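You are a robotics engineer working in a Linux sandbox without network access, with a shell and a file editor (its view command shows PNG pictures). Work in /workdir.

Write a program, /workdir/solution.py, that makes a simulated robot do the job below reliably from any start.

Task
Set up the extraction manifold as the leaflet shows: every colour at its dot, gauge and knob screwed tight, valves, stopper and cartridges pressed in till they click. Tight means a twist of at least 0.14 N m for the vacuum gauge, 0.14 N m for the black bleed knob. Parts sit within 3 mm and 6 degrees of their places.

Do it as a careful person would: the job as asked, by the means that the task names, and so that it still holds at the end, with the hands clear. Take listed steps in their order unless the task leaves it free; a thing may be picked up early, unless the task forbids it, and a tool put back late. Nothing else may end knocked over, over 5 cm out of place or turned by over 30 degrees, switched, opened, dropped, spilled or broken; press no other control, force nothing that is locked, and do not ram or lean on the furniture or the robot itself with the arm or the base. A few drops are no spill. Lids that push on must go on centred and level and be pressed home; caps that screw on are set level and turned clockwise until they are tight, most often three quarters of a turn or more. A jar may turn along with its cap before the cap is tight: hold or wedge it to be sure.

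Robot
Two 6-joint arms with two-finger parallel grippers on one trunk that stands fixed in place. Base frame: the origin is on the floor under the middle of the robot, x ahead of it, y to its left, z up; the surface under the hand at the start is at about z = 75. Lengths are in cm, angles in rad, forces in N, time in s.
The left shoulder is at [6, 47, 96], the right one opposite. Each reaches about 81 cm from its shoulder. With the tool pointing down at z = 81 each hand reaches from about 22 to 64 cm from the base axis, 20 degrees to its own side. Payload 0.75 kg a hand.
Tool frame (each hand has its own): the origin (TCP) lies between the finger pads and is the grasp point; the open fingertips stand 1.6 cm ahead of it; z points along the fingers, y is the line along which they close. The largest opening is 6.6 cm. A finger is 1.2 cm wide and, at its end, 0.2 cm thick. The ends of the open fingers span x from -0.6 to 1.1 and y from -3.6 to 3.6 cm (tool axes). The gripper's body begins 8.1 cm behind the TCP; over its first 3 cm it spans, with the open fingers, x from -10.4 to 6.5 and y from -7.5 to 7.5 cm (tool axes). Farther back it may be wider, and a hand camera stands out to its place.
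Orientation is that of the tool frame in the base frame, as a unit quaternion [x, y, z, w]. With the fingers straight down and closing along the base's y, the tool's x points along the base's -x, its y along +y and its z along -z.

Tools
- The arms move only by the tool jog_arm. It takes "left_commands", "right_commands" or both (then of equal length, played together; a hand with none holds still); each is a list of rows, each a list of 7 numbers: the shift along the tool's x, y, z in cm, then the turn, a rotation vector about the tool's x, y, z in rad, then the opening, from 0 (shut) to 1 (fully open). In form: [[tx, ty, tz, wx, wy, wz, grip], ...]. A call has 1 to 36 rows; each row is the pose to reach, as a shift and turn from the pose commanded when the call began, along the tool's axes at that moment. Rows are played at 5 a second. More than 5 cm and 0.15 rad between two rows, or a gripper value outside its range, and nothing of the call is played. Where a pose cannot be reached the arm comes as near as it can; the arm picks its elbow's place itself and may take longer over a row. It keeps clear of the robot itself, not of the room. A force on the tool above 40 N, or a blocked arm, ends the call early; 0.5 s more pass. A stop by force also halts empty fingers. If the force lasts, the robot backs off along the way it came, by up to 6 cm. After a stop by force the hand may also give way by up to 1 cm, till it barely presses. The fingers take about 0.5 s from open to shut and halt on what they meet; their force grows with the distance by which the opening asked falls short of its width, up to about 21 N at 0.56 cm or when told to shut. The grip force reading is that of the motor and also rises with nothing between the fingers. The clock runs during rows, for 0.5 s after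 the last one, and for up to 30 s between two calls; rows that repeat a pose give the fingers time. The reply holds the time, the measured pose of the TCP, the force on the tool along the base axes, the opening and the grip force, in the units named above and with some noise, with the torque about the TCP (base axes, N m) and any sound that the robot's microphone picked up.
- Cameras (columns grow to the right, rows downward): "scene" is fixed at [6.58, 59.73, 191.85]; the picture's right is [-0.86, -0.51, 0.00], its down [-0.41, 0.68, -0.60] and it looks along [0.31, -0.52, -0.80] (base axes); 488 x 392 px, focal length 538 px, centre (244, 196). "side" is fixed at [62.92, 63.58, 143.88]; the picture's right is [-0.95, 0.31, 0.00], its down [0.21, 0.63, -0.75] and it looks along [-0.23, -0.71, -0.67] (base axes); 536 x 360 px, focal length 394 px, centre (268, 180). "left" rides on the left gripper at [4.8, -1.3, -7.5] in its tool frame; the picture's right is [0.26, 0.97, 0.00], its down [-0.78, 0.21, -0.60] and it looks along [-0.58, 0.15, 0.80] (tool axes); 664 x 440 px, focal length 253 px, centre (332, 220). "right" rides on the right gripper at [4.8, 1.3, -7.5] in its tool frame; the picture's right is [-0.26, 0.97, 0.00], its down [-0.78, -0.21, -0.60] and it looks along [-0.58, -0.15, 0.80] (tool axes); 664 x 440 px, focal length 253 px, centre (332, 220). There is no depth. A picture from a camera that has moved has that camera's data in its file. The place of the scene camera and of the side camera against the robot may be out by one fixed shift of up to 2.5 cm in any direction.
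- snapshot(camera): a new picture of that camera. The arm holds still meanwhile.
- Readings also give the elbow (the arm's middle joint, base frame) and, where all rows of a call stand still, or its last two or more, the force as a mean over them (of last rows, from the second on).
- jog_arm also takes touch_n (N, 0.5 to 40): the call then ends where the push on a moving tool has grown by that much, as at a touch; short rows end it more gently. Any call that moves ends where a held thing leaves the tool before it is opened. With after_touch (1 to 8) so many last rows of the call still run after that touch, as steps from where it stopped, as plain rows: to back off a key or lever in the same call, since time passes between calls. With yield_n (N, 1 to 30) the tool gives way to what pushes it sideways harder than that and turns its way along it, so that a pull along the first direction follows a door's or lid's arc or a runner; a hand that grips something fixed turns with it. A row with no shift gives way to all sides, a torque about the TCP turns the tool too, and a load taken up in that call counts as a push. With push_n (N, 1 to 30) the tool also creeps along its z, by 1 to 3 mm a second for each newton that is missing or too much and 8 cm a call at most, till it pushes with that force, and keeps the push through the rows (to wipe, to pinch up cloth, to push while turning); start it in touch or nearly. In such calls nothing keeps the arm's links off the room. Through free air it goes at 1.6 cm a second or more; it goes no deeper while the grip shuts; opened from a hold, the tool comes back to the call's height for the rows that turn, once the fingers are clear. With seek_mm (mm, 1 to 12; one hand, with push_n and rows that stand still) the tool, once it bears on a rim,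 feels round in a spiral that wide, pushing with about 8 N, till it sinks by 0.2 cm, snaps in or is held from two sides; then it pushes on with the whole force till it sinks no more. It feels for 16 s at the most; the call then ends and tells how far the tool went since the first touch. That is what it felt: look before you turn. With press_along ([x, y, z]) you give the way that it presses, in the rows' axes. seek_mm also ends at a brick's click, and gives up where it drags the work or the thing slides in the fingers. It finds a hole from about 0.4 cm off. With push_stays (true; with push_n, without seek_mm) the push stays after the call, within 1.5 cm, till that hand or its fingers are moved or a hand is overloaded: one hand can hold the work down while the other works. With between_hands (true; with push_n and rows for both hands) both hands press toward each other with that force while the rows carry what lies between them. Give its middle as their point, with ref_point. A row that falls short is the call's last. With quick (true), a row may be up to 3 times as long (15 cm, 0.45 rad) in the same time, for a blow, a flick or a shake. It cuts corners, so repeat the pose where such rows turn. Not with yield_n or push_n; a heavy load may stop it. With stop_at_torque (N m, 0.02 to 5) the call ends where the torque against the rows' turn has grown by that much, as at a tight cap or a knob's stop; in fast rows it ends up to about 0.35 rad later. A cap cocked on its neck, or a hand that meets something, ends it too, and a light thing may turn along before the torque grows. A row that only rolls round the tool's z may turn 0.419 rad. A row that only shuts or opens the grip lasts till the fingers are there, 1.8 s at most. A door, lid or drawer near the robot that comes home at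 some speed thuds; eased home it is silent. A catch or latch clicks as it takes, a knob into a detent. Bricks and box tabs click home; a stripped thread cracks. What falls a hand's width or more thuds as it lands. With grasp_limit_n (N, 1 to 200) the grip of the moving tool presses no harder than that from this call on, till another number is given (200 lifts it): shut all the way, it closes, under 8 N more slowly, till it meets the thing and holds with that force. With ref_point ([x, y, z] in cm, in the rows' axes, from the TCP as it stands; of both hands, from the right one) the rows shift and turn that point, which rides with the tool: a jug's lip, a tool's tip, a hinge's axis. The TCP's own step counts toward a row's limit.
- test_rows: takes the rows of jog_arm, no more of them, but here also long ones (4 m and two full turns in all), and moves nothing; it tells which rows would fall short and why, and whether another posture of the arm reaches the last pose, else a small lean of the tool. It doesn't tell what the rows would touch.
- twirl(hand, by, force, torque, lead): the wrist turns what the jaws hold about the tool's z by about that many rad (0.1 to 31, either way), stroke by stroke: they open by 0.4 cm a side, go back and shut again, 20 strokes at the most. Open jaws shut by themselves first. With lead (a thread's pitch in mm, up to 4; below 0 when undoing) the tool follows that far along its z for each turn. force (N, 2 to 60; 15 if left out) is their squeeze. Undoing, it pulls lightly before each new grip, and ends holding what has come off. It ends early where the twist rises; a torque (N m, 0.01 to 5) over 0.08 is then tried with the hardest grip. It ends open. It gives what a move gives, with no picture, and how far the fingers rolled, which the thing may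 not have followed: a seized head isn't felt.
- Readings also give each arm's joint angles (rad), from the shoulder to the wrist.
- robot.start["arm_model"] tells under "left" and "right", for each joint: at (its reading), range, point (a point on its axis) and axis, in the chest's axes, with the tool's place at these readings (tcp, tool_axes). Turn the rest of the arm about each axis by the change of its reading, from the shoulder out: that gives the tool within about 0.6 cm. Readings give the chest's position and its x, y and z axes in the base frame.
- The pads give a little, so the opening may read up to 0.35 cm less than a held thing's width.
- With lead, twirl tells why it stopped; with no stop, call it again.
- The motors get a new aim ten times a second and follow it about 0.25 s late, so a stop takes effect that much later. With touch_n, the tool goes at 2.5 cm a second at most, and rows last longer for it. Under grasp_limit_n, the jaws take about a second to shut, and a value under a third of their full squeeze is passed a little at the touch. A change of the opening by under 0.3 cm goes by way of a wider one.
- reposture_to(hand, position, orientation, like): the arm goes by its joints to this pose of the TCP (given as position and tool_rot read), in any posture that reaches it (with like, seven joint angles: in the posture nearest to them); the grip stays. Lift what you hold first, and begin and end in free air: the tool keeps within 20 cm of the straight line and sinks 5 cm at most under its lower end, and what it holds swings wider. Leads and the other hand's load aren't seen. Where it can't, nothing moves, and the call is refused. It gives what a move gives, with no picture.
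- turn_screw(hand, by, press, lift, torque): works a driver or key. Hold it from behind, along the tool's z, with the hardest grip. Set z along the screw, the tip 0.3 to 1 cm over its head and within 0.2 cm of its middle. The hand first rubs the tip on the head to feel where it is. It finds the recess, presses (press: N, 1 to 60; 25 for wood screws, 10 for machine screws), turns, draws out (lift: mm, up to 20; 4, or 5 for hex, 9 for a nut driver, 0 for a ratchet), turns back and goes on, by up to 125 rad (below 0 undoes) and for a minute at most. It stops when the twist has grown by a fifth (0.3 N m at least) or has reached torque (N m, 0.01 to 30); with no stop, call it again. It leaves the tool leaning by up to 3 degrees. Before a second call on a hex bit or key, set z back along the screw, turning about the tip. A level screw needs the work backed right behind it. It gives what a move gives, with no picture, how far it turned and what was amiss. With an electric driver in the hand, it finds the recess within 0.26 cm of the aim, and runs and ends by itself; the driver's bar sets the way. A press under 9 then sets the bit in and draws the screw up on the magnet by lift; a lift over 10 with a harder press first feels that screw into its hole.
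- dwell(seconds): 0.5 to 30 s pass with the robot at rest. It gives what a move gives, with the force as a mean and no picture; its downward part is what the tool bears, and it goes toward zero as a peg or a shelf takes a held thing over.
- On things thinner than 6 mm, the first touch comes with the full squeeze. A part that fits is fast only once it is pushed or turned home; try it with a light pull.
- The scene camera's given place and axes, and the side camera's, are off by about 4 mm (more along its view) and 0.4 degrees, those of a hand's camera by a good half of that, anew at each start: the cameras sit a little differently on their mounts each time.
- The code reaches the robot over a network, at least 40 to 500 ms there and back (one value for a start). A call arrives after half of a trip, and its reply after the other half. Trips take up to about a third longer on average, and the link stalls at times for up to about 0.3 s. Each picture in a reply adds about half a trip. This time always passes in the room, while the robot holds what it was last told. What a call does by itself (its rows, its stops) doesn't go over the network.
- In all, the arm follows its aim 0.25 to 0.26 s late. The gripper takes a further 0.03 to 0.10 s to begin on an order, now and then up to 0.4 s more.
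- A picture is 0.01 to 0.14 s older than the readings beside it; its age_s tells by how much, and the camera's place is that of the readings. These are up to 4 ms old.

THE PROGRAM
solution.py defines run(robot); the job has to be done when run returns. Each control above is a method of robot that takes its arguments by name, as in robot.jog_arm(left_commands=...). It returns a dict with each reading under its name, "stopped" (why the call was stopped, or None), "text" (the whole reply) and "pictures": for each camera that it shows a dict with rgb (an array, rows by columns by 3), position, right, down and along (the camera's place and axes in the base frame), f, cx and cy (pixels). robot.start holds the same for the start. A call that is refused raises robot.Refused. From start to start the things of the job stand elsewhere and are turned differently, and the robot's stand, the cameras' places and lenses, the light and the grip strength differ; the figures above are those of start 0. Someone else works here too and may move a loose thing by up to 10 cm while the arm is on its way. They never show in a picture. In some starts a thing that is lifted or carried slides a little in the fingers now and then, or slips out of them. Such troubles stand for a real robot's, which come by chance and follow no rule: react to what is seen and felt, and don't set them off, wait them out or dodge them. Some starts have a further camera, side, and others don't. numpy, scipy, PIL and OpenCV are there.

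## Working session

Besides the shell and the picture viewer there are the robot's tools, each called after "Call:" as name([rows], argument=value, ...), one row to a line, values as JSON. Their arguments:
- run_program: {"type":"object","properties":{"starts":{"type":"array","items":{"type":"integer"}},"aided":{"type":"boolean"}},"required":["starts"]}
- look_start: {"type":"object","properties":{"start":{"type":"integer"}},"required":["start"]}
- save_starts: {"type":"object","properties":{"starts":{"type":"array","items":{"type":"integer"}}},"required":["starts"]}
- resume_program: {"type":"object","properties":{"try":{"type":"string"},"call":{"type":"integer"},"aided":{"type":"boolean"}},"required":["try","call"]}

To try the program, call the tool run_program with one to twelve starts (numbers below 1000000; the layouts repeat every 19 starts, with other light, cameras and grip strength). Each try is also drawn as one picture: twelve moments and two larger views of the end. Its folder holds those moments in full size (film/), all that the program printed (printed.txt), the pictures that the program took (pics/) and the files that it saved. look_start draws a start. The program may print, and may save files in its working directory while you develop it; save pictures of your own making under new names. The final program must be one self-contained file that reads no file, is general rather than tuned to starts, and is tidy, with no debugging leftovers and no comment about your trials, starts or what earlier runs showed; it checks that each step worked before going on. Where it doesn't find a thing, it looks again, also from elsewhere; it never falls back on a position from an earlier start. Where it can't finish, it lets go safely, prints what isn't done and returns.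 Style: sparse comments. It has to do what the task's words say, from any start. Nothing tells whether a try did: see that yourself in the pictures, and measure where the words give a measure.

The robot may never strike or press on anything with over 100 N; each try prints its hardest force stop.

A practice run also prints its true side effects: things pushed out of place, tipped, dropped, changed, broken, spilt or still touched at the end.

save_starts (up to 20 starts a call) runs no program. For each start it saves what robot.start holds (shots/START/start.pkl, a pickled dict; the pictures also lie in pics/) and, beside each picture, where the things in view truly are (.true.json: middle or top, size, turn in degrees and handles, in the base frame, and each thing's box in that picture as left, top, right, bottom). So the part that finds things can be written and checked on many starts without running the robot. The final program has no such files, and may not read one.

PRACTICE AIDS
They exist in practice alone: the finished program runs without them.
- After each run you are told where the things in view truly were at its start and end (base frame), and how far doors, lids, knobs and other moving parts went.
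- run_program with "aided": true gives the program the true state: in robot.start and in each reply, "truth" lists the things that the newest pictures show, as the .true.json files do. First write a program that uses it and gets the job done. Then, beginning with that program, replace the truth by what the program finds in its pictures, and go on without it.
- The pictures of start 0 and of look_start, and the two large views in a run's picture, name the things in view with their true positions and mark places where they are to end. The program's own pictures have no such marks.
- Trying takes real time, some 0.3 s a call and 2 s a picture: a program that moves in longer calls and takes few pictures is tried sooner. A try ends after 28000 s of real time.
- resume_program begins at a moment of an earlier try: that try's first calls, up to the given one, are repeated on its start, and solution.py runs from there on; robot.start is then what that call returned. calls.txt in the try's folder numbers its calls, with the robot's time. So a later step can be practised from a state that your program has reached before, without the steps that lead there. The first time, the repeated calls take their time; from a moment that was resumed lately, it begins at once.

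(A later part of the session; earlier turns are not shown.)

```bash
cd /workdir/dev; cat p1_motion.py
```

```text
"""Sets up the extraction manifold: knob and gauge, rack, tubes, lid, valves and stopper, cartridges."""
import copy
import itertools
import re

import cv2
import numpy as np
from scipy.optimize import linear_sum_assignment
from scipy.spatial.transform import Rotation

UP = np.array([0., 0., 1.])
UPPER, BEND, FORE, HAND = np.hypot(30, 5.955), np.arctan2(5.955, 30), 30., 20.
ROLL_LIMIT = 2.95
FULL_OPEN = 6.6
STIFFNESS = np.array([43., 265., 227., 10.4, 37., 10.4])
# What sets a hand off from its readings: joint offsets, passing joint errors, sag, shoulder place, camera mount.
ERROR_SPREAD = np.repeat([0.02, 0.05, 0.0008, 0.002, 0.008, 0.2, 0.004, 0.25, 0.005], [3, 3, 3, 3, 3, 3, 3, 3, 3])


class Trouble(Exception):
    """Something went wrong that another attempt may mend."""


class Impasse(Trouble):
    """Another attempt is of no use."""


# ---------------------------------------------------------------- geometry

def unit(v):
    return v / np.linalg.norm(v, axis=-1, keepdims=True)


def wrap(a):
    return (a + np.pi) % (2 * np.pi) - np.pi


def spin(w):
    return Rotation.from_rotvec(w).as_matrix()


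def unspin(R):
    return Rotation.from_matrix(R).as_rotvec()


def rot_y(a):
    c, s = np.cos(a), np.sin(a)
    return np.array([[c, 0, s], [0, 1, 0], [-s, 0, c]])


def rot_z(a):
    c, s = np.cos(a), np.sin(a)
    return np.array([[c, -s, 0], [s, c, 0], [0, 0, 1]])


def frame(p=(0, 0, 0), R=np.eye(3)):
    T = np.eye(4)
    T[:3, :3], T[:3, 3] = R, p
    return T


def inv(T):
    return frame(-T[:3, :3].T @ T[:3, 3], T[:3, :3].T)


def at(T, p):
    return np.asarray(p, float) @ T[:3, :3].T + T[:3, 3]


def shifted(T, d):
    return frame(T[:3, 3] + d, T[:3, :3])


def heading(v):
    return np.arctan2(v[1], v[0])


def flat(a):
    return np.array([np.cos(a), np.sin(a), 0.])


def tool(p, facing, lean=0.):
    """Tool pose with level jaws; the fingers lean from straight down toward the heading `facing`."""
    return frame(p, rot_z(facing) @ rot_y(-lean) @ np.diag([-1., 1., -1.]))


def pinch(p, facing, lean=0., across=0.27):
    """The same, with the middle of the pads at p."""
    T = tool([0, 0, 0], facing, lean)
    return shifted(T, p - at(T, [across, 0, 0.9]))


def nudged(T, x, pivot):
    """T shifted by x[:3] and turned by x[3:] about the pivot, all along base axes."""
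    R = spin(x[3:])
    return frame(pivot + x[:3] + R @ (T[:3, 3] - pivot), R @ T[:3, :3])


def nudge(A, B, pivot):
    """The shift and turn about the pivot that take A to B."""
    D = B @ inv(A)
    return np.r_[at(D, pivot) - pivot, unspin(D[:3, :3])]


def gap(A, B):
    """How far two poses are apart, with a turn counted at 8 cm from its axis."""
    return np.linalg.norm(nudge(A, B, A[:3, 3]) * [1, 1, 1, 8, 8, 8])


def blend(A, B, t):
    return frame(A[:3, 3] + t * (B[:3, 3] - A[:3, 3]), A[:3, :3] @ spin(t * unspin(A[:3, :3].T @ B[:3, :3])))


# ---------------------------------------------------------------- arms

class Arm:
    """Moves one arm by its readings and leads each joint's command across its friction band."""

    def __init__(self, link, name):
        self.link, self.name = link, name
        start = link.robot.start
        model = start["arm_model"][name]
        self.shoulder = np.round(start["chest position"], 1) + model["point"][1]
        self.sense = np.sign(model["axis"][0][2])
        self.signs = np.array([self.sense, 1, 1, self.sense, 1, self.sense])
        self.grip, self.load, self.hold = 1., None, np.eye(4)
        self.errors = np.zeros(len(ERROR_SPREAD))
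        self.trim = np.zeros((2, 6))
        self.way = np.zeros(6)
        self.command, self.unsure = self.joints, True

    def read(self, key):
        return self.link.now[f"{self.name}_{key}"]

    @property
    def joints(self):
        return np.delete(self.read("joint angles"), 2) * self.signs

    @property
    def reading(self):
        by_joints = self.forward(self.joints)
        by_pose = frame(self.read("position"), Rotation.from_quat(self.read("tool_rot")).as_matrix())
        return frame(self.read("position"), blend(by_joints, by_pose, 0.5)[:3, :3])

    @property
    def pose(self):
        return self.skew(self.joints) @ self.reading

    def skew(self, q, errors=None):
        """The motion that takes the hand from where it is read to where it is."""
        e = self.errors if errors is None else errors
        hand, fore = 0.24 * np.sin(q[1] + q[2] + q[4]), 0.6 * np.sin(q[1] + q[2])
        sag = np.array([0, e[12] * (0.6 * np.sin(q[1] + BEND) + fore + hand), e[13] * (fore + hand), 0, e[14] * 4 * hand, 0])
        return nudged(self.forward(q + e[:6] + e[6:12] + sag), e[15:21], self.shoulder) @ inv(self.forward(q))

    def camera(self, given, errors=None):
        e = self.errors if errors is None else errors
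        return self.skew(self.joints, e) @ given @ frame(e[21:24], spin(e[24:]))

    def solve(self, T, roll=0., least_bend=0.3):
        """Joint readings at which the hand truly is at T, or None."""
        q = self.inverse(T, roll, BEND)
        q = self.joints if q is None else q
        for _ in range(2):
            q = self.inverse(inv(self.skew(q)) @ T, roll, least_bend)
            if q is None:
                break
        return q

    def forward(self, q):
        R = rot_z(q[0]) @ rot_y(q[1])
        p = self.shoulder + R @ [UPPER * np.sin(BEND), 0, UPPER * np.cos(BEND)]
        R = R @ rot_y(q[2])
        p = p + R[:, 2] * FORE
        R = R @ rot_z(q[3]) @ rot_y(q[4]) @ rot_z(q[5])
        return frame(p + R[:, 2] * HAND, R)

    def inverse(self, T, roll=0., least_bend=0.42):
        w = T[:3, 3] - T[:3, 2] * HAND - self.shoulder
        d = np.linalg.norm(w)
        bend = (d * d - UPPER ** 2 - FORE ** 2) / (2 * UPPER * FORE)
        if not -0.9 < bend < np.cos(least_bend - BEND):
            return None
        q0, q2 = heading(w), np.arccos(bend) + BEND
        q1 = np.arctan2(np.hypot(w[0], w[1]), w[2]) - np.arccos((UPPER ** 2 + d * d - FORE ** 2) / (2 * UPPER * d)) - BEND
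        M = (rot_z(q0) @ rot_y(q1 + q2)).T @ T[:3, :3]
        q5 = roll + wrap(np.arctan2(M[2, 1], -M[2, 0]) - roll)
        return np.array([q0, q1, q2, np.arctan2(M[1, 2], M[0, 2]), np.arccos(np.clip(M[2, 2], -1, 1)), q5])

    def reaches(self, T, least_bend=0.55):
        q = self.solve(T, 0., least_bend)
        return q is not None and abs(q[3]) < 1.2 and 0.25 < q[4] < 2.1 and abs(q[5]) < ROLL_LIMIT - 0.1

    def bearing(self, p):
        return heading(np.asarray(p)[:2] - self.shoulder[:2])

    def band(self, q):
        """Joint minus command when the joint has last moved up (row 0) or down (row 1)."""
        out = UPPER * np.sin(q[1] + BEND) + FORE * np.sin(q[1] + q[2])
        return 1e-3 * np.array([[-3, 3, -3, -3, -5, -6], [3, out, 16, 3, 6, 6]]) + self.trim

    def track(self, poses, step=3., turn=0.12):
        """Joint values along straight lines from here through the poses."""
        here, q, out = self.pose, self.joints, []
        for T in poses:
            span = max(np.linalg.norm(T[:3, 3] - here[:3, 3]) / step,
                       np.linalg.norm(unspin(here[:3, :3].T @ T[:3, :3])) / turn)
            n = max(1, int(np.ceil(span - 1e-6)))
            for k in range(1, n + 1):
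                q = self.solve(blend(here, T, k / n), q[5])
                if q is None or abs(q[5]) > ROLL_LIMIT + 0.05:
                    raise Trouble(f"the {self.name} arm cannot reach {np.round(T[:3, 3], 1)}")
                out.append(q)
            here = T
        return out

    def lead(self, path):
        """Commands that make the joints follow the path."""
        q = self.inverse(self.reading, self.joints[5], BEND)
        q = self.joints if q is None else q
        lag, way, anchor, out = q - self.command, self.way.copy(), q.copy(), []
        for target in path:
            moved = np.abs(target - anchor) > [6e-4, 2.5e-3, 1.5e-3, 1e-3, 1e-3, 4e-3]
            way = np.where(moved, np.sign(target - anchor), way)
            low, high = self.band(target)
            short = np.abs(target - q) < 0.02
            edge = np.where(way > 0, np.where(short, np.minimum(lag, low), low),
                            np.where(short, np.maximum(lag, high), high))
            lag = np.where(moved, edge, lag)
            anchor = np.where(moved, target, anchor)
            out.append(anchor - lag)
        return out, way

    def rows(self, commands):
        back, last, out = inv(self.forward(self.command)), np.eye(4), []
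        for q in commands:
            D = back @ self.forward(q)
            rolls_only = np.allclose(D[:3, 2:], np.eye(4)[:3, 2:], atol=1e-9)
            span = max(np.linalg.norm(D[:3, 3] - last[:3, 3]) / 4.9,
                       np.linalg.norm(unspin(last[:3, :3].T @ D[:3, :3])) / (0.41 if rolls_only else 0.145))
            n = max(1, int(np.ceil(span)))
            for k in range(1, n + 1):
                M = blend(last, D, k / n)
                out.append([*M[:3, 3].tolist(), *unspin(M[:3, :3]).tolist(), self.grip])
            last = D
        return out

    def send(self, rows, **options):
        """Returns why the call was stopped, or None."""
        stopped = self.link.call("jog_arm", **{f"{self.name}_commands": rows}, **options)["stopped"]
        if stopped:
            self.command, self.unsure = self.joints - np.clip(0, *self.band(self.joints)), True
        return stopped

    def play(self, commands, **options):
        """Sends joint commands as they are."""
        rows, self.command = self.rows(commands), commands[-1]
        return self.send(rows, **options)

    def follow(self, path):
        while path:
            n, before = min(len(path), 30), self.joints
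            while True:
                commands, way = self.lead(path[:n])
                if len(self.rows(commands)) <= 36 and abs(path[n - 1][5] - before[5]) < 2.6:
                    break
                n -= 1
            stopped = self.play(commands)
            if stopped:
                return stopped
            self.way = way
            self.learn(np.vstack([before, *path[:n]]))
            path = path[n:]
        return None

    def learn(self, path):
        q, side = self.joints, (self.way < 0).astype(int)
        slid = (path[-1] - path[max(0, len(path) - 5)]) * self.way > 0.008
        miss = q - self.command - self.band(q)[side, np.arange(6)]
        self.trim[side, np.arange(6)] += 0.3 * np.clip(miss, -0.01, 0.01) * slid * (not self.unsure)
        self.trim = np.clip(self.trim, -0.012, 0.012)

    def move(self, *poses, step=3.):
        return self.follow(self.track(poses, step))

    def jacobian(self, q):
        T = self.forward(q)
        return np.stack([nudge(T, self.forward(q + 1e-5 * e), T[:3, 3]) * 1e5 for e in np.eye(6)], 1)

    def press(self, T, force, then=(), step=0.5):
        """Moves to T, strains the soft joints to push down by that many newtons, and goes on under that push."""
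        n = len(self.track([T], step))
        commands, self.way = self.lead(self.track([T, *then], step))
        rising = np.linspace(0, force, int(force / 4) + 2)[1:]
        forces = np.r_[np.zeros(n), rising, np.full(len(commands) - n + 1, force)]
        commands = commands[:n] + commands[n - 1:n] * len(rising) + commands[n:] + commands[-1:]
        return self.play([q - f * self.jacobian(q)[2] / 100 / STIFFNESS for q, f in zip(commands, forces)])

    def lean_on(self, force, sink=0.):
        """Pushes down harder by that many newtons, and lets the hand follow by `sink`."""
        q, start = self.joints, self.command.copy()
        start[1:3] = np.maximum(start, q - self.band(q)[0])[1:3]
        J = self.jacobian(q)
        step = force * J[2] / 100 / STIFFNESS + sink * np.linalg.pinv(J)[:, 2]
        return self.play([start - t * step for t in (0.5, 1, 1)])

    def roll(self, to, step=0.4, **options):
        """Turns the last joint alone."""
        commands = np.linspace(self.command, np.r_[self.command[:5], to], int(abs(to - self.command[5]) / step) + 2)[1:]
        for part in np.array_split(commands, int(abs(to - self.command[5]) / 2.9) + 1):
            stopped = self.play(part, **options)
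            if stopped:
                return stopped
        return None

    def jaws(self, *widths, limit=200):
        grips = np.clip(np.divide(widths, FULL_OPEN), 0, 1).tolist()
        self.grip = grips[-1]
        self.send([[0] * 6 + [grip] for grip in grips], grasp_limit_n=limit)
        return self.read("opening")

    def relax(self):
        """Takes the strain off the joints."""
        q = self.joints
        low, high = self.band(q)
        self.play([q - np.clip(q - self.command, low + 0.2 * (high - low), high - 0.2 * (high - low))])

    def reposture(self, q):
        """Commands a posture outright. Rows only add to the command, and a stop leaves it in doubt."""
        T = self.forward(q)
        self.link.call("reposture_to", hand=self.name, position=T[:3, 3].tolist(),
                       orientation=Rotation.from_matrix(T[:3, :3]).as_quat().tolist(),
                       like=np.insert(q * self.signs, 2, 0.).tolist())
        self.command, self.unsure = q, False


class Link:
    """The robot and its newest readings."""

    def __init__(self, robot):
        self.robot, self.now, self.clicks = robot, robot.start, 0

    def listen(self, reply):
        self.clicks += bool(re.search(r"heard:.*(snap|click)", reply["text"]))
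        return reply

    def call(self, name, **options):
        self.now = self.listen(getattr(self.robot, name)(**options))
        return self.now

    def picture(self, camera):
        return self.listen(self.robot.snapshot(camera=camera))["pictures"][camera]
```

```bash
cd /workdir/dev; cat p2_vision.py p3_models.py
```

```text
# ---------------------------------------------------------------- solid models

class Solid:
    """A box (half sizes) or an upright cylinder (radius, radius, half height) in its own frame."""

    def __init__(self, round_, T, half, colour, weight=1., opaque=True):
        self.round, self.T, self.half = round_, T, np.array(half, float)
        self.colour, self.weight, self.opaque = np.array(colour, float), weight, opaque
        self.mark = False

    def moved(self, T):
        out = copy.copy(self)
        out.T = T @ self.T
        return out

    def telling(self):
        """Flags a solid by which its thing is told from others, and one end from the other."""
        self.mark = True
        return self

    def edges(self, eye, f):
        """Points and tangents along its edges and outline, some four pixels apart."""
        e, (a, b, c) = at(inv(self.T), eye), self.half
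        gap = 4 * max(np.linalg.norm(e), 5.) / f
        points, tangents = [], []

        def line(p, axis, half):
            n = int(np.clip(2 * half / gap, 1, 36))
            t = np.eye(3)[axis]
            points.append(p + np.outer((np.arange(n) + 0.5) / n * 2 - 1, t) * half)
            tangents.append(np.tile(t, (n, 1)))

        if self.round:
            n = int(np.clip(2 * np.pi * a / gap, 10, 40))
            ring = np.arange(n) * 2 * np.pi / n
            out = np.c_[np.cos(ring), np.sin(ring), np.zeros(n)]
            for s in (1, -1) if c > 0.02 else (1,):
                seen = (s * e[2] > c) | (out @ e > a)
                points.append((out * a + [0, 0, s * c])[seen])
                tangents.append(np.cross(UP, out)[seen])
            if c > 0.1 and np.hypot(*e[:2]) > a * 1.05:
                for s in (1, -1):
                    line(a * flat(heading(e) + s * np.arccos(a / np.hypot(*e[:2]))), 2, c)
        else:
            for axis in range(3):
                i, j = (axis + 1) % 3, (axis + 2) % 3
                for si in (1, -1):
                    for sj in (1, -1):
                        if si * e[i] > self.half[i] or sj * e[j] > self.half[j]:
                            p = np.zeros(3)
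                            p[i], p[j] = si * self.half[i], sj * self.half[j]
                            line(p, axis, self.half[axis])
        if not points:
            return np.zeros((0, 3)), np.zeros((0, 3))
        return at(self.T, np.vstack(points)), np.vstack(tangents) @ self.T[:3, :3].T

    def hit(self, eye, rays):
        """Distance along each ray to the solid (inf for a miss) and how far the face there looks up."""
        e, d = at(inv(self.T), eye), rays @ self.T[:3, :3]
        d = np.where(np.abs(d) < 1e-9, 1e-9, d)
        near = -e / d - self.half / np.abs(d)
        far = -e / d + self.half / np.abs(d)
        if self.round:
            a, b = (d[:, :2] ** 2).sum(1), d[:, :2] @ e[:2]
            square = b * b - a * (e[:2] @ e[:2] - self.half[0] ** 2)
            root = np.sqrt(np.maximum(square, 0))
            near[:, 0] = near[:, 1] = np.where(square > 0, (-b - root) / a, np.inf)
            far[:, 0] = far[:, 1] = (-b + root) / a
        t, face = near.max(1), near.argmax(1)
        return np.where((t < far.min(1)) & (t > 0), t, np.inf), np.abs(self.T[2, face])


def box(x, y, z, colour, weight=1., opaque=True):
    x, y, z = (np.array((-v, v) if np.isscalar(v) else v, float) for v in (x, y, z))
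    return Solid(False, frame([x.mean(), y.mean(), z.mean()]), np.abs(np.diff([x, y, z])[:, 0]) / 2,
                 colour, weight, opaque)


def drum(x, y, z, radius, colour, weight=1., opaque=True):
    return Solid(True, frame([x, y, np.mean(z)]), [radius, radius, (z[1] - z[0]) / 2], colour, weight, opaque)


def spot(x, y, z, radius, colour, weight=1.):
    return drum(x, y, (z - 0.01, z + 0.01), radius, colour, weight)


def rod(a, b, radius, colour, weight=1.):
    a, b = np.array(a, float), np.array(b, float)
    z = unit(b - a)
    return Solid(True, frame((a + b) / 2, np.c_[np.cross(UP, z), UP, z]),
                 [radius, radius, np.linalg.norm(b - a) / 2], colour, weight)


def placed(solids, T, weight=1.):
    out = [s.moved(T) for s in solids]
    for s in out:
        s.weight *= weight
    return out


def trace(solids, eye, rays):
    """Distance, index and expected colour of what each ray meets."""
    depth, which = np.full(len(rays), np.inf), np.full(len(rays), -1)
    colour = np.tile(np.array(BENCH, float), (len(rays), 1))
    clear = []
    for k, s in enumerate(solids):
        to = s.T[:3, 3] - eye
        maybe = np.flatnonzero(to @ to - (rays @ to) ** 2 < s.half @ s.half)
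        if not len(maybe):
            continue
        t, up = s.hit(eye, rays[maybe])
        if not s.opaque:
            clear.append((s, maybe, t))
            continue
        front = t < depth[maybe]
        i = maybe[front]
        depth[i], which[i], colour[i] = t[front], k, np.outer(0.78 + 0.22 * up[front], s.colour)
    for s, maybe, t in clear:
        colour[maybe[t < depth[maybe]]] *= s.colour
    return depth, which, colour


# ---------------------------------------------------------------- pictures

def ramp(value, nought, one):
    return np.clip((value - nought) / (one - nought), 0, 1)


class Shot:
    """A picture with its colours scaled to the bench, its camera, and the pixels that fingers leave free."""

    def __init__(self, picture):
        rgb = np.asarray(picture["rgb"], np.float32)
        self.f, self.centre = picture["f"], np.array([picture["cx"], picture["cy"]]) - 0.5
        u, _, vt = np.linalg.svd(np.c_[picture["right"], picture["down"], picture["along"]])
        self.T = frame(picture["position"], u @ vt)
        coarse = cv2.resize(rgb, None, fx=0.125, fy=0.125, interpolation=cv2.INTER_AREA).reshape(-1, 3)
        light = coarse.mean(1)
        pale = (light >= np.percentile(light, 55)) & (np.ptp(coarse, axis=1) < 0.35 * light)
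        white = np.median(coarse[pale] if pale.sum() > 20 else coarse, axis=0)
        self.rgb = cv2.GaussianBlur(rgb / white * np.array(BENCH, np.float32), (0, 0), 0.7)
        self.free = np.ones(rgb.shape[:2], np.uint8)
        self.maps = {}

    def hide_fingers(self, camera_in_tool, opening):
        for side in (1, -1):
            for piece in FINGER:
                uv = self.pixels(camera_in_tool, (piece + [0, opening / 2, 0]) * [1, side, 1])
                cv2.fillConvexPoly(self.free, cv2.convexHull(np.clip(uv, -3000, 3000).astype(np.int32)), 0)
        self.free = cv2.erode(self.free, np.ones((9, 9), np.uint8))

    def likeness(self, kind):
        """From -1 to 1, how much each pixel looks like a kind of surface."""
        if kind not in self.maps:
            rgb = cv2.GaussianBlur(self.rgb, (0, 0), 2.5) if kind in ("glass", "bare") else self.rgb
            light, tint = rgb.mean(2), (rgb[..., 1] - rgb[..., 0]) / (rgb[..., 1] + rgb[..., 0] + 0.02)
            if kind == "colour":
                like = np.max([self.likeness(c) for c in COLOURS], 0) / 2 + 0.5
            elif kind == "black":
                like = ramp(rgb.max(2), 0.45, 0.33)
            elif kind == "pale":
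                like = ramp(rgb.min(2), 0.3, 0.42)
            elif kind == "glass":
                like = ramp(tint, 0.015, 0.035) * ramp(light, 0.25, 0.35)
            elif kind == "bare":
                like = ramp(tint, 0.035, 0.015)
            else:
                hue, want = rgb / (light[..., None] + 0.03), np.divide(PAINT[kind], np.mean(PAINT[kind]) + 0.03)
                hue, want = hue - hue.mean(2, keepdims=True), want - want.mean()
                along = hue @ unit(want)
                like = ramp(along / (np.linalg.norm(hue, axis=2) + 1e-6), 0.85, 0.94) * ramp(along / np.linalg.norm(want), 0.2, 0.45)
            self.maps[kind] = (2 * like - 1).astype(np.float32)
        return self.maps[kind]

    def pixels(self, C, points):
        p = at(inv(C), points)
        return p[..., :2] / np.maximum(p[..., 2:], 0.5) * self.f + self.centre

    def rays(self, C, uv):
        uv = np.atleast_2d(uv)
        return unit(np.c_[(uv - self.centre) / self.f, np.ones(len(uv))]) @ C[:3, :3].T

    def on_level(self, C, uv, z):
        d = self.rays(C, uv)
        return C[:3, 3] + d * ((z - C[2, 3]) / np.minimum(d[:, 2], -1e-3))[:, None]

    def sees(self, uv, margin=3):
        h, w = self.free.shape
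        u, v = np.round(uv).astype(int).T
        inside = (u >= margin) & (v >= margin) & (u < w - margin) & (v < h - margin)
        return inside & (self.free[np.clip(v, 0, h - 1), np.clip(u, 0, w - 1)] > 0)

    def sample(self, uv, image=None):
        uv = np.asarray(uv, np.float32)
        flat_uv = uv.reshape(-1, 2)
        n = len(flat_uv)
        grid = np.resize(flat_uv, (-(-max(n, 1) // 512), 512, 2))
        image = self.rgb if image is None else image
        out = cv2.remap(image, grid, None, cv2.INTER_LINEAR, borderMode=cv2.BORDER_REPLICATE)
        return out.reshape(-1, *image.shape[2:])[:n].reshape(*uv.shape[:-1], *image.shape[2:])


class Outline:
    """The edges of solids that a camera at C should see, with the colour step expected across each."""

    def __init__(self, shot, C, solids, least=0.12):
        eye, parts = C[:3, 3], []
        for k, s in enumerate(solids):
            if s.weight > 0:
                p, t = s.edges(eye, shot.f)
                parts.append(np.c_[p, t, np.full(len(p), k), np.arange(len(p))])
        rows = np.vstack(parts)
        rows = rows[((rows[:, :3] - eye) @ C[:3, 2] > 2) & shot.sees(shot.pixels(C, rows[:, :3]))]
        points, owner = rows[:, :3], rows[:, 6].astype(int)
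        uv = shot.pixels(C, points)
        along = shot.pixels(C, points + 0.01 * rows[:, 3:6]) - uv
        normal = unit(along[:, ::-1] * [1, -1] + 1e-12)
        reach = np.linalg.norm(points - eye, axis=1)
        offsets = np.array([-1.8, -0.35, 0.35, 1.8])
        depth, which, colour = trace(solids, eye, shot.rays(C, (uv + offsets[:, None, None] * normal).reshape(-1, 2)))
        depth, which, colour = depth.reshape(4, -1), which.reshape(4, -1), colour.reshape(4, -1, 3)
        step = colour[2] - colour[1]
        size = np.linalg.norm(step, axis=1)
        clean = np.linalg.norm(colour[0] - colour[1], axis=1) + np.linalg.norm(colour[3] - colour[2], axis=1)
        clear = np.array([not s.opaque for s in solids])[owner]
        keep = (size > least) & (clean < 0.5 * size) & (depth[1:3].min(0) > reach - 0.12 - 0.004 * reach) & \
            ((which[1:3] == owner).any(0) | clear)
        self.points, self.normal, self.owner, self.index = points[keep], normal[keep], owner[keep], rows[keep, 7]
        self.step, self.size = unit(step[keep]), size[keep]
        self.weight = np.array([s.weight for s in solids])[self.owner] * np.minimum(1, self.size / 0.4)

    def measure(self, shot, uv, window):
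        """Offset along each normal to the matching edge in the picture, and how clear that edge is."""
        s = np.arange(-window - 1, window + 1.01, 0.5)
        line = uv[:, None] + s[:, None] * self.normal[:, None]
        side = self.normal[:, None, ::-1] * [1, -1]
        profile = (shot.sample(line) + shot.sample(line + side) + shot.sample(line - side)) / 3
        rise = profile[:, 2:] - profile[:, :-2]
        s = s[1:-1]
        slope = (rise * self.step[:, None]).sum(2)
        match = slope * np.clip(slope / (np.linalg.norm(rise, axis=2) + 1e-6), 0, 1) ** 2 / self.size[:, None]
        peak = (slope[:, 1:-1] >= slope[:, :-2]) & (slope[:, 1:-1] > slope[:, 2:])
        merit = np.minimum(match[:, 1:-1], 0.22) * peak * np.exp(-0.5 * (s[1:-1] / (0.8 * window)) ** 2)
        k, i = merit.argmax(1) + 1, np.arange(len(uv))
        a, b, c = slope[i, k - 1], slope[i, k], slope[i, k + 1]
        offset = s[k] + 0.25 * np.clip((a - c) / np.minimum(a - 2 * b + c, -1e-6), -1, 1)
        found = uv + offset[:, None] * self.normal
        clarity = np.clip((match[i, k] - 0.03) / 0.1, 0, 1) * (merit.max(1) > 0) * shot.sees(found)
        return offset, clarity

    def best_mix(self, shot, uv, modes, widest):
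        """How much of each mode, a motion in the picture by one sigma, makes the outline fit best."""
        pick = np.argsort(-self.weight * (0.5 + np.arange(len(uv)) * 0.618 % 1))[:180]
        size = np.sqrt((modes ** 2).sum(1).mean(0)) + 1e-6
        span = np.minimum(2.5 * size, widest)
        stride = 1.2
        while np.prod(2 * np.round(span / stride) + 1) > 9000:
            stride *= 1.15
        steps = [np.arange(-n, n + 1) * stride / s for n, s in zip(np.round(span / stride), size)]
        mixes = np.stack(np.meshgrid(*steps), -1).reshape(-1, len(size))
        mixes = mixes[((mixes * size / np.maximum(span, stride)) ** 2).sum(1) < 1.3]
        soft = cv2.GaussianBlur(shot.rgb, (0, 0), 0.55 * stride)
        spots = uv[pick] + np.einsum("nik,mk->mni", modes[pick], mixes)
        across = (0.5 * stride + 0.6) * self.normal[pick]
        rise = shot.sample(spots + across, soft) - shot.sample(spots - across, soft)
        slope = (rise * self.step[pick]).sum(2)
        match = slope * (slope / (np.linalg.norm(rise, axis=2) + 1e-6)) ** 2 / self.size[pick]
        score = np.clip(match, -0.1, 0.3) @ self.weight[pick]
        return mixes[np.argmax(score * (1 - 0.024 * (mixes ** 2).sum(1)))]


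class Fit:
    """Moves a body, within a covariance about the pivot, until its edges lie on those of the picture."""

    def __init__(self, shot, C, body, T, covariance, pivot, others=(), widest=30):
        prior, x = np.linalg.inv(covariance + 1e-10 * np.eye(6)), np.zeros(6)
        others = placed(others, np.eye(4), 0.)
        self.T, self.pivot, self.share, self.count, self.expected = T, pivot, 0., 0., 0.

        def outline():
            line = Outline(shot, C, placed(body, nudged(T, x, pivot)) + others)
            local = at(inv(nudged(T, x, pivot)), line.points)
            uv = [shot.pixels(C, at(nudged(T, x + dx, pivot), local)) for dx in np.r_[np.eye(6) * 1e-4, np.zeros((1, 6))]]
            return line, uv[6], np.stack([(p - uv[6]) * 1e4 for p in uv[:6]], -1)

        line, uv, J = outline()
        if len(uv) < 12:
            return
        root = np.linalg.cholesky(covariance + 1e-10 * np.eye(6))
        root = root @ np.linalg.svd((J @ root).reshape(-1, 6), full_matrices=False)[2][:4].T
        x = root @ line.best_mix(shot, uv, J @ root, widest)
        for window in (4, 3, 2, 1.5):
            line, uv, J = outline()
            if len(uv) < 12:
                return
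            offset, clarity = line.measure(shot, uv, window)
            J = (J * line.normal[:, :, None]).sum(1)
            left = offset
            for scale in (window, window / 2, max(window / 4, 0.5), max(window / 5, 0.45)):
                w = line.weight * clarity / (1 + (left / scale) ** 2) ** 2 / 0.9 ** 2
                self.information = J.T @ (J * w[:, None])
                dx = np.linalg.solve(self.information + prior, J.T @ (w * offset) - prior @ x)
                left = offset - J @ dx
            x = x + dx
        self.left, self.clarity = left, clarity  #D
        self.outline, self.good = line, (np.abs(left) < 0.9) * clarity
        self.T, self.x, self.pull = nudged(T, x, pivot), x, (self.information + prior) @ x
        self.covariance = np.linalg.inv(self.information + prior)
        self.count, self.expected = float(self.good @ line.weight), float(line.weight.sum())
        self.share = self.count / self.expected


# ---------------------------------------------------------------- the things of the job

BENCH, WHITE, STEEL, SLATE = (0.72, 0.72, 0.70), (0.76, 0.75, 0.76), (0.58, 0.58, 0.6), (0.21, 0.23, 0.27)
GLASS, FUNNEL = (0.78, 0.86, 0.84), (0.4, 0.4, 0.4)
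PAINT = {"red": (0.62, 0.15, 0.14), "yellow": (0.72, 0.58, 0.16), "green": (0.17, 0.45, 0.22),
         "blue": (0.15, 0.28, 0.6), "purple": (0.4, 0.19, 0.53), "black": (0.14, 0.14, 0.14), "brass": (0.62, 0.45, 0.15)}
COLOURS = ["red", "yellow", "green", "blue", "purple"]
DOTS = dict(zip(COLOURS + ["black"], (np.arange(6) - 2.5) * 3.2))
PORTS = {"knob": -15.7, "gauge": 16.5}
# How far under the top of its stud a part takes the thread, and how far it is when home.
THREADS = {"knob": (0.18, 0.72), "gauge": (0.56, 0.9)}
# Length, width at the fingers, and how far over its lower end the pads take a part.
SIZES = {"tube": (8.8, 1.6, 7.2), "valve": (3.17, 1.62, 2.), "stopper": (2.31, 1.4, 1.9), "cartridge": (6.68, 1.58, 4.9),
         "gauge": (3.28, 4.2, 2.1), "knob": (2.39, 2.8, 1.6)}
STUD_TOP, FLOOR, RIM, RACK_TOP, TUBE_SEAT, PLUG, SOCKET_TOP, TIP = 8.04, 1.05, 10.95, 5.4, 0.38, 0.7, 3.47, 0.72

FINGER = [
    np.array([[x, y, 1.8] for x in (-0.2, 0.78) for y in (0.03, 0.2)]
             + [[x, y, -6] for x in (-3.1, 2.4) for y in (0.95, 3.1)]),
    np.array([[1.8 + 1.05 * np.cos(a), y, -5.05 + 1.05 * np.sin(a)] for a in np.arange(12) / 1.91 for y in (0.85, 2.75)]
             + [[x, y, z] for x, z in ((-3.1, -6), (-3.1, -7.5), (1.4, -7.5)) for y in (0.95, 3.)])]


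class Part:
    """A round part with its origin at its lower end. It rests on a thing or in a hand."""

    def __init__(self, kind, colour=None):
        self.kind, self.colour = kind, colour
        self.name = f"{colour} {kind}" if colour else kind
        self.home, self.place, self.slot, self.clicked = None, np.eye(4), None, False
        paint, plastic = np.array(PAINT[colour or "black"]), (0.66, 0.66, 0.66)
        self.body = {
            "tube": [drum(0, 0, (6.15, 8.), 0.8, paint * 0.85).telling(), drum(0, 0, (0.8, 8.8), 0.79, GLASS, 0.4, False)],
            "valve": [drum(0, 0, (1.24, 2.41), 0.81, paint).telling(), drum(0, 0, (2.41, 3.17), 0.58, plastic),
                      spot(0, 0, 3.17, 0.42, FUNNEL, 0.5)],
            "stopper": [drum(0, 0, (0.74, 2.22), 0.7, paint), drum(0, 0, (2.22, 2.31), 0.53, paint)],
            "cartridge": [drum(0, 0, (1.2, 3.92), 0.79, plastic), drum(0, 0, (3.92, 5.9), 0.79, paint).telling(),
                          drum(0, 0, (5.9, 6.6), 0.79, plastic), drum(0, 0, (6.6, 6.68), 1.05, (0.7, 0.7, 0.7)),
                          spot(0, 0, 6.68, 0.62, (0.35, 0.35, 0.35))],
            "gauge": [drum(0, 0, (0, 1.47), 0.7, PAINT["brass"], 0.), drum(0, 0, (1.47, 3.06), 2.11, (0.42, 0.42, 0.42), 0.5),
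                      spot(0, 0, 3.28, 1.93, (0.75, 0.75, 0.77), 0.5), spot(0, 0, 3.32, 0.175, (0.2, 0.2, 0.2), 2).telling()],
            "knob": [drum(0, 0, (0, 1.21), 0.7, PAINT["brass"], 0.), drum(0, 0, (1.21, 2.39), 1.4, paint)],
        }[kind]
        self.length, self.width, self.grasp = SIZES[kind]
        self.blocks = self.body + [drum(0, 0, (0, self.length), min(self.width / 2, 0.8), WHITE)]

    def rest(self, home, place):
        if self.home is not None:
            self.home.parts.remove(self)
        self.home, self.place = home, place
        if home is not None:
            home.parts.append(self)
            self.slot = self.slot or (home, place[:3, 3].copy())


class Thing:
    """Something that stands level: its solids, the surfaces by which it is searched for, and its outer size."""

    def __init__(self, name, body, probes, size, loose=False, slots=(), band=0., seat=0., mouth=0.):
        self.name, self.body, self.probes, self.size, self.loose = name, body, probes, size, loose
        self.slots, self.band, self.seat, self.mouth, self.grasp = slots, band, seat, mouth, 2.
        self.level, self.known, self.astray, self.parts, self.blocks = 0., False, False, [], body

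    @property
    def solids(self):
        return self.body + [s for part in self.parts for s in placed(part.body, part.place)]


def make_chamber():
    brass, z = PAINT["brass"], 6.13
    body = [box(11.27, 4.89, (0.45, RIM), GLASS, 0.6, False),
            rod([PORTS["knob"], 0.86, z], [PORTS["knob"], 3., z], 0.38, brass, 0.3).telling()]
    body += [drum(a * 9.8, b * 3.6, (0, 0.32), 0.68, (0.33, 0.33, 0.33)) for a in (1, -1) for b in (1, -1)]
    body += [rod([x, -4.9, 1.85], [x, -4.88, 1.85], 0.46, np.array(PAINT[c]) * 0.6 + 0.18).telling() for c, x in DOTS.items()]
    probes = [(PORTS["knob"], 2., z, "brass", 1)]
    for x in PORTS.values():
        s = np.sign(x)
        body += [box((x - 0.86, x + 0.86), 0.86, (z - 0.97, z + 0.97), brass), drum(x, 0, (z + 0.97, STUD_TOP), 0.39, brass),
                 rod([s * 11.77, 0, z], [x - s * 0.86, 0, z], 0.49, brass), rod([s * 11.27, 0, z], [s * 11.77, 0, z], 0.8, brass, 0)]
        probes += [(x, 0, z, "brass", 3), (s * 13.2, 0, z, "brass", 2)]
    probes += [(x, y, z, "glass", 0.7) for x in (-9, -3, 3, 9) for y in (-3, 3)]
    chamber = Thing("chamber", body, probes, (11.3, 4.9, RIM), True)
    chamber.blocks = body[1:] + [box((s * 10.67, s * 11.27), 4.89, (0, RIM), WHITE) for s in (1, -1)] + \
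        [box(11.27, (s * 4.29, s * 4.89), (0, RIM), WHITE) for s in (1, -1)]
    return chamber


def make_rack():
    body = [box(10.5, 4.1, (0, 0.2), WHITE, 0.3)]
    body += [box(9.9, 1.95, z, WHITE, 0.3) for z in ((1.7, 2.1), (4.8, RACK_TOP))]
    body += [box((s * 9.9, s * 10.3), 1.95, (0.2, 8.6), WHITE, 0.3) for s in (1, -1)]
    for c, x in DOTS.items():
        body += [spot(x, -1.45, RACK_TOP, 0.45, PAINT[c]).telling(), spot(x, 0, RACK_TOP, 0.88, (0.45, 0.44, 0.44))]
    return Thing("rack", body, [(DOTS[c], -1.45, RACK_TOP, c, 1) for c in COLOURS], (10.5, 4.1, 8.6), True,
                 seat=TUBE_SEAT, mouth=RACK_TOP)


def make_lid():
    body = [box(11.55, 5.2, (PLUG, 1.47), WHITE, 0.5), box(9.93, 1.4, (1.47, 2.67), WHITE, 0.3)]
    for c, x in DOTS.items():
        body += [spot(x, -3.17, 1.47, 0.68, PAINT[c]).telling(), drum(x, 0, (2.67, SOCKET_TOP), 0.6, STEEL, 0.5),
                 spot(x, 0, SOCKET_TOP, 0.42, FUNNEL, 0.5)]
    lid = Thing("lid", body, [(x, -3.17, 1.47, c, 1) for c, x in DOTS.items()], (11.6, 5.2, 3.5), True)
    lid.blocks = body + [box(10.6, 4.2, (0, PLUG), WHITE)]
    return lid


def make_holder(name, count, half, top, band, seat, height):
    slots = (np.arange(count) - (count - 1) / 2) * 3.8
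    body = [box(half, 1.6, (0.3, top), SLATE), box(half + 1.2, 1.6, (0, 0.3), SLATE)]
    probes = [(x, 0, band, "colour", 1.5) for x in slots] + [(x, 0, 0.3, "black", 1) for x in np.linspace(-half, half, 7)]
    probes += [(s * (half + 3), 0, 0.3, "pale", 1) for s in (1, -1)]
    return Thing(name, body, probes, (half + 1.2, 1.6, height), False, slots, band, seat, top)


def make_stand():
    probes = [(x, y, 0.5, "black", 0.6) for x in (-5, -3.5, -2, -0.8) for y in (-1.1, 1.1)]
    probes += [(3.5 + x, y, 3.8, "pale", 1) for x, y in ((0.9, 0), (-0.9, 0), (0, 0.9), (0, -0.9))]
    probes += [(x, y, 0.5, "pale", 0.5) for x in (-5.5, -0.5, 5) for y in (-3.3, 3.3)]
    probes += [(-7.5, 0, 0.5, "pale", 2), (7.5, 0, 0.5, "pale", 2)]
    probes += [(x, y, 0.5, "black", 0.6) for x in (1, 5.3) for y in (-1.3, 1.3)]
    body = [box(6., 2., (0, 0.5), SLATE), spot(0, 0, 0.55, 0.36, STEEL).telling()]
    return Thing("stand", body, probes, (6., 2., 1.5), False, (), 0., 0.5, 1.5)
```

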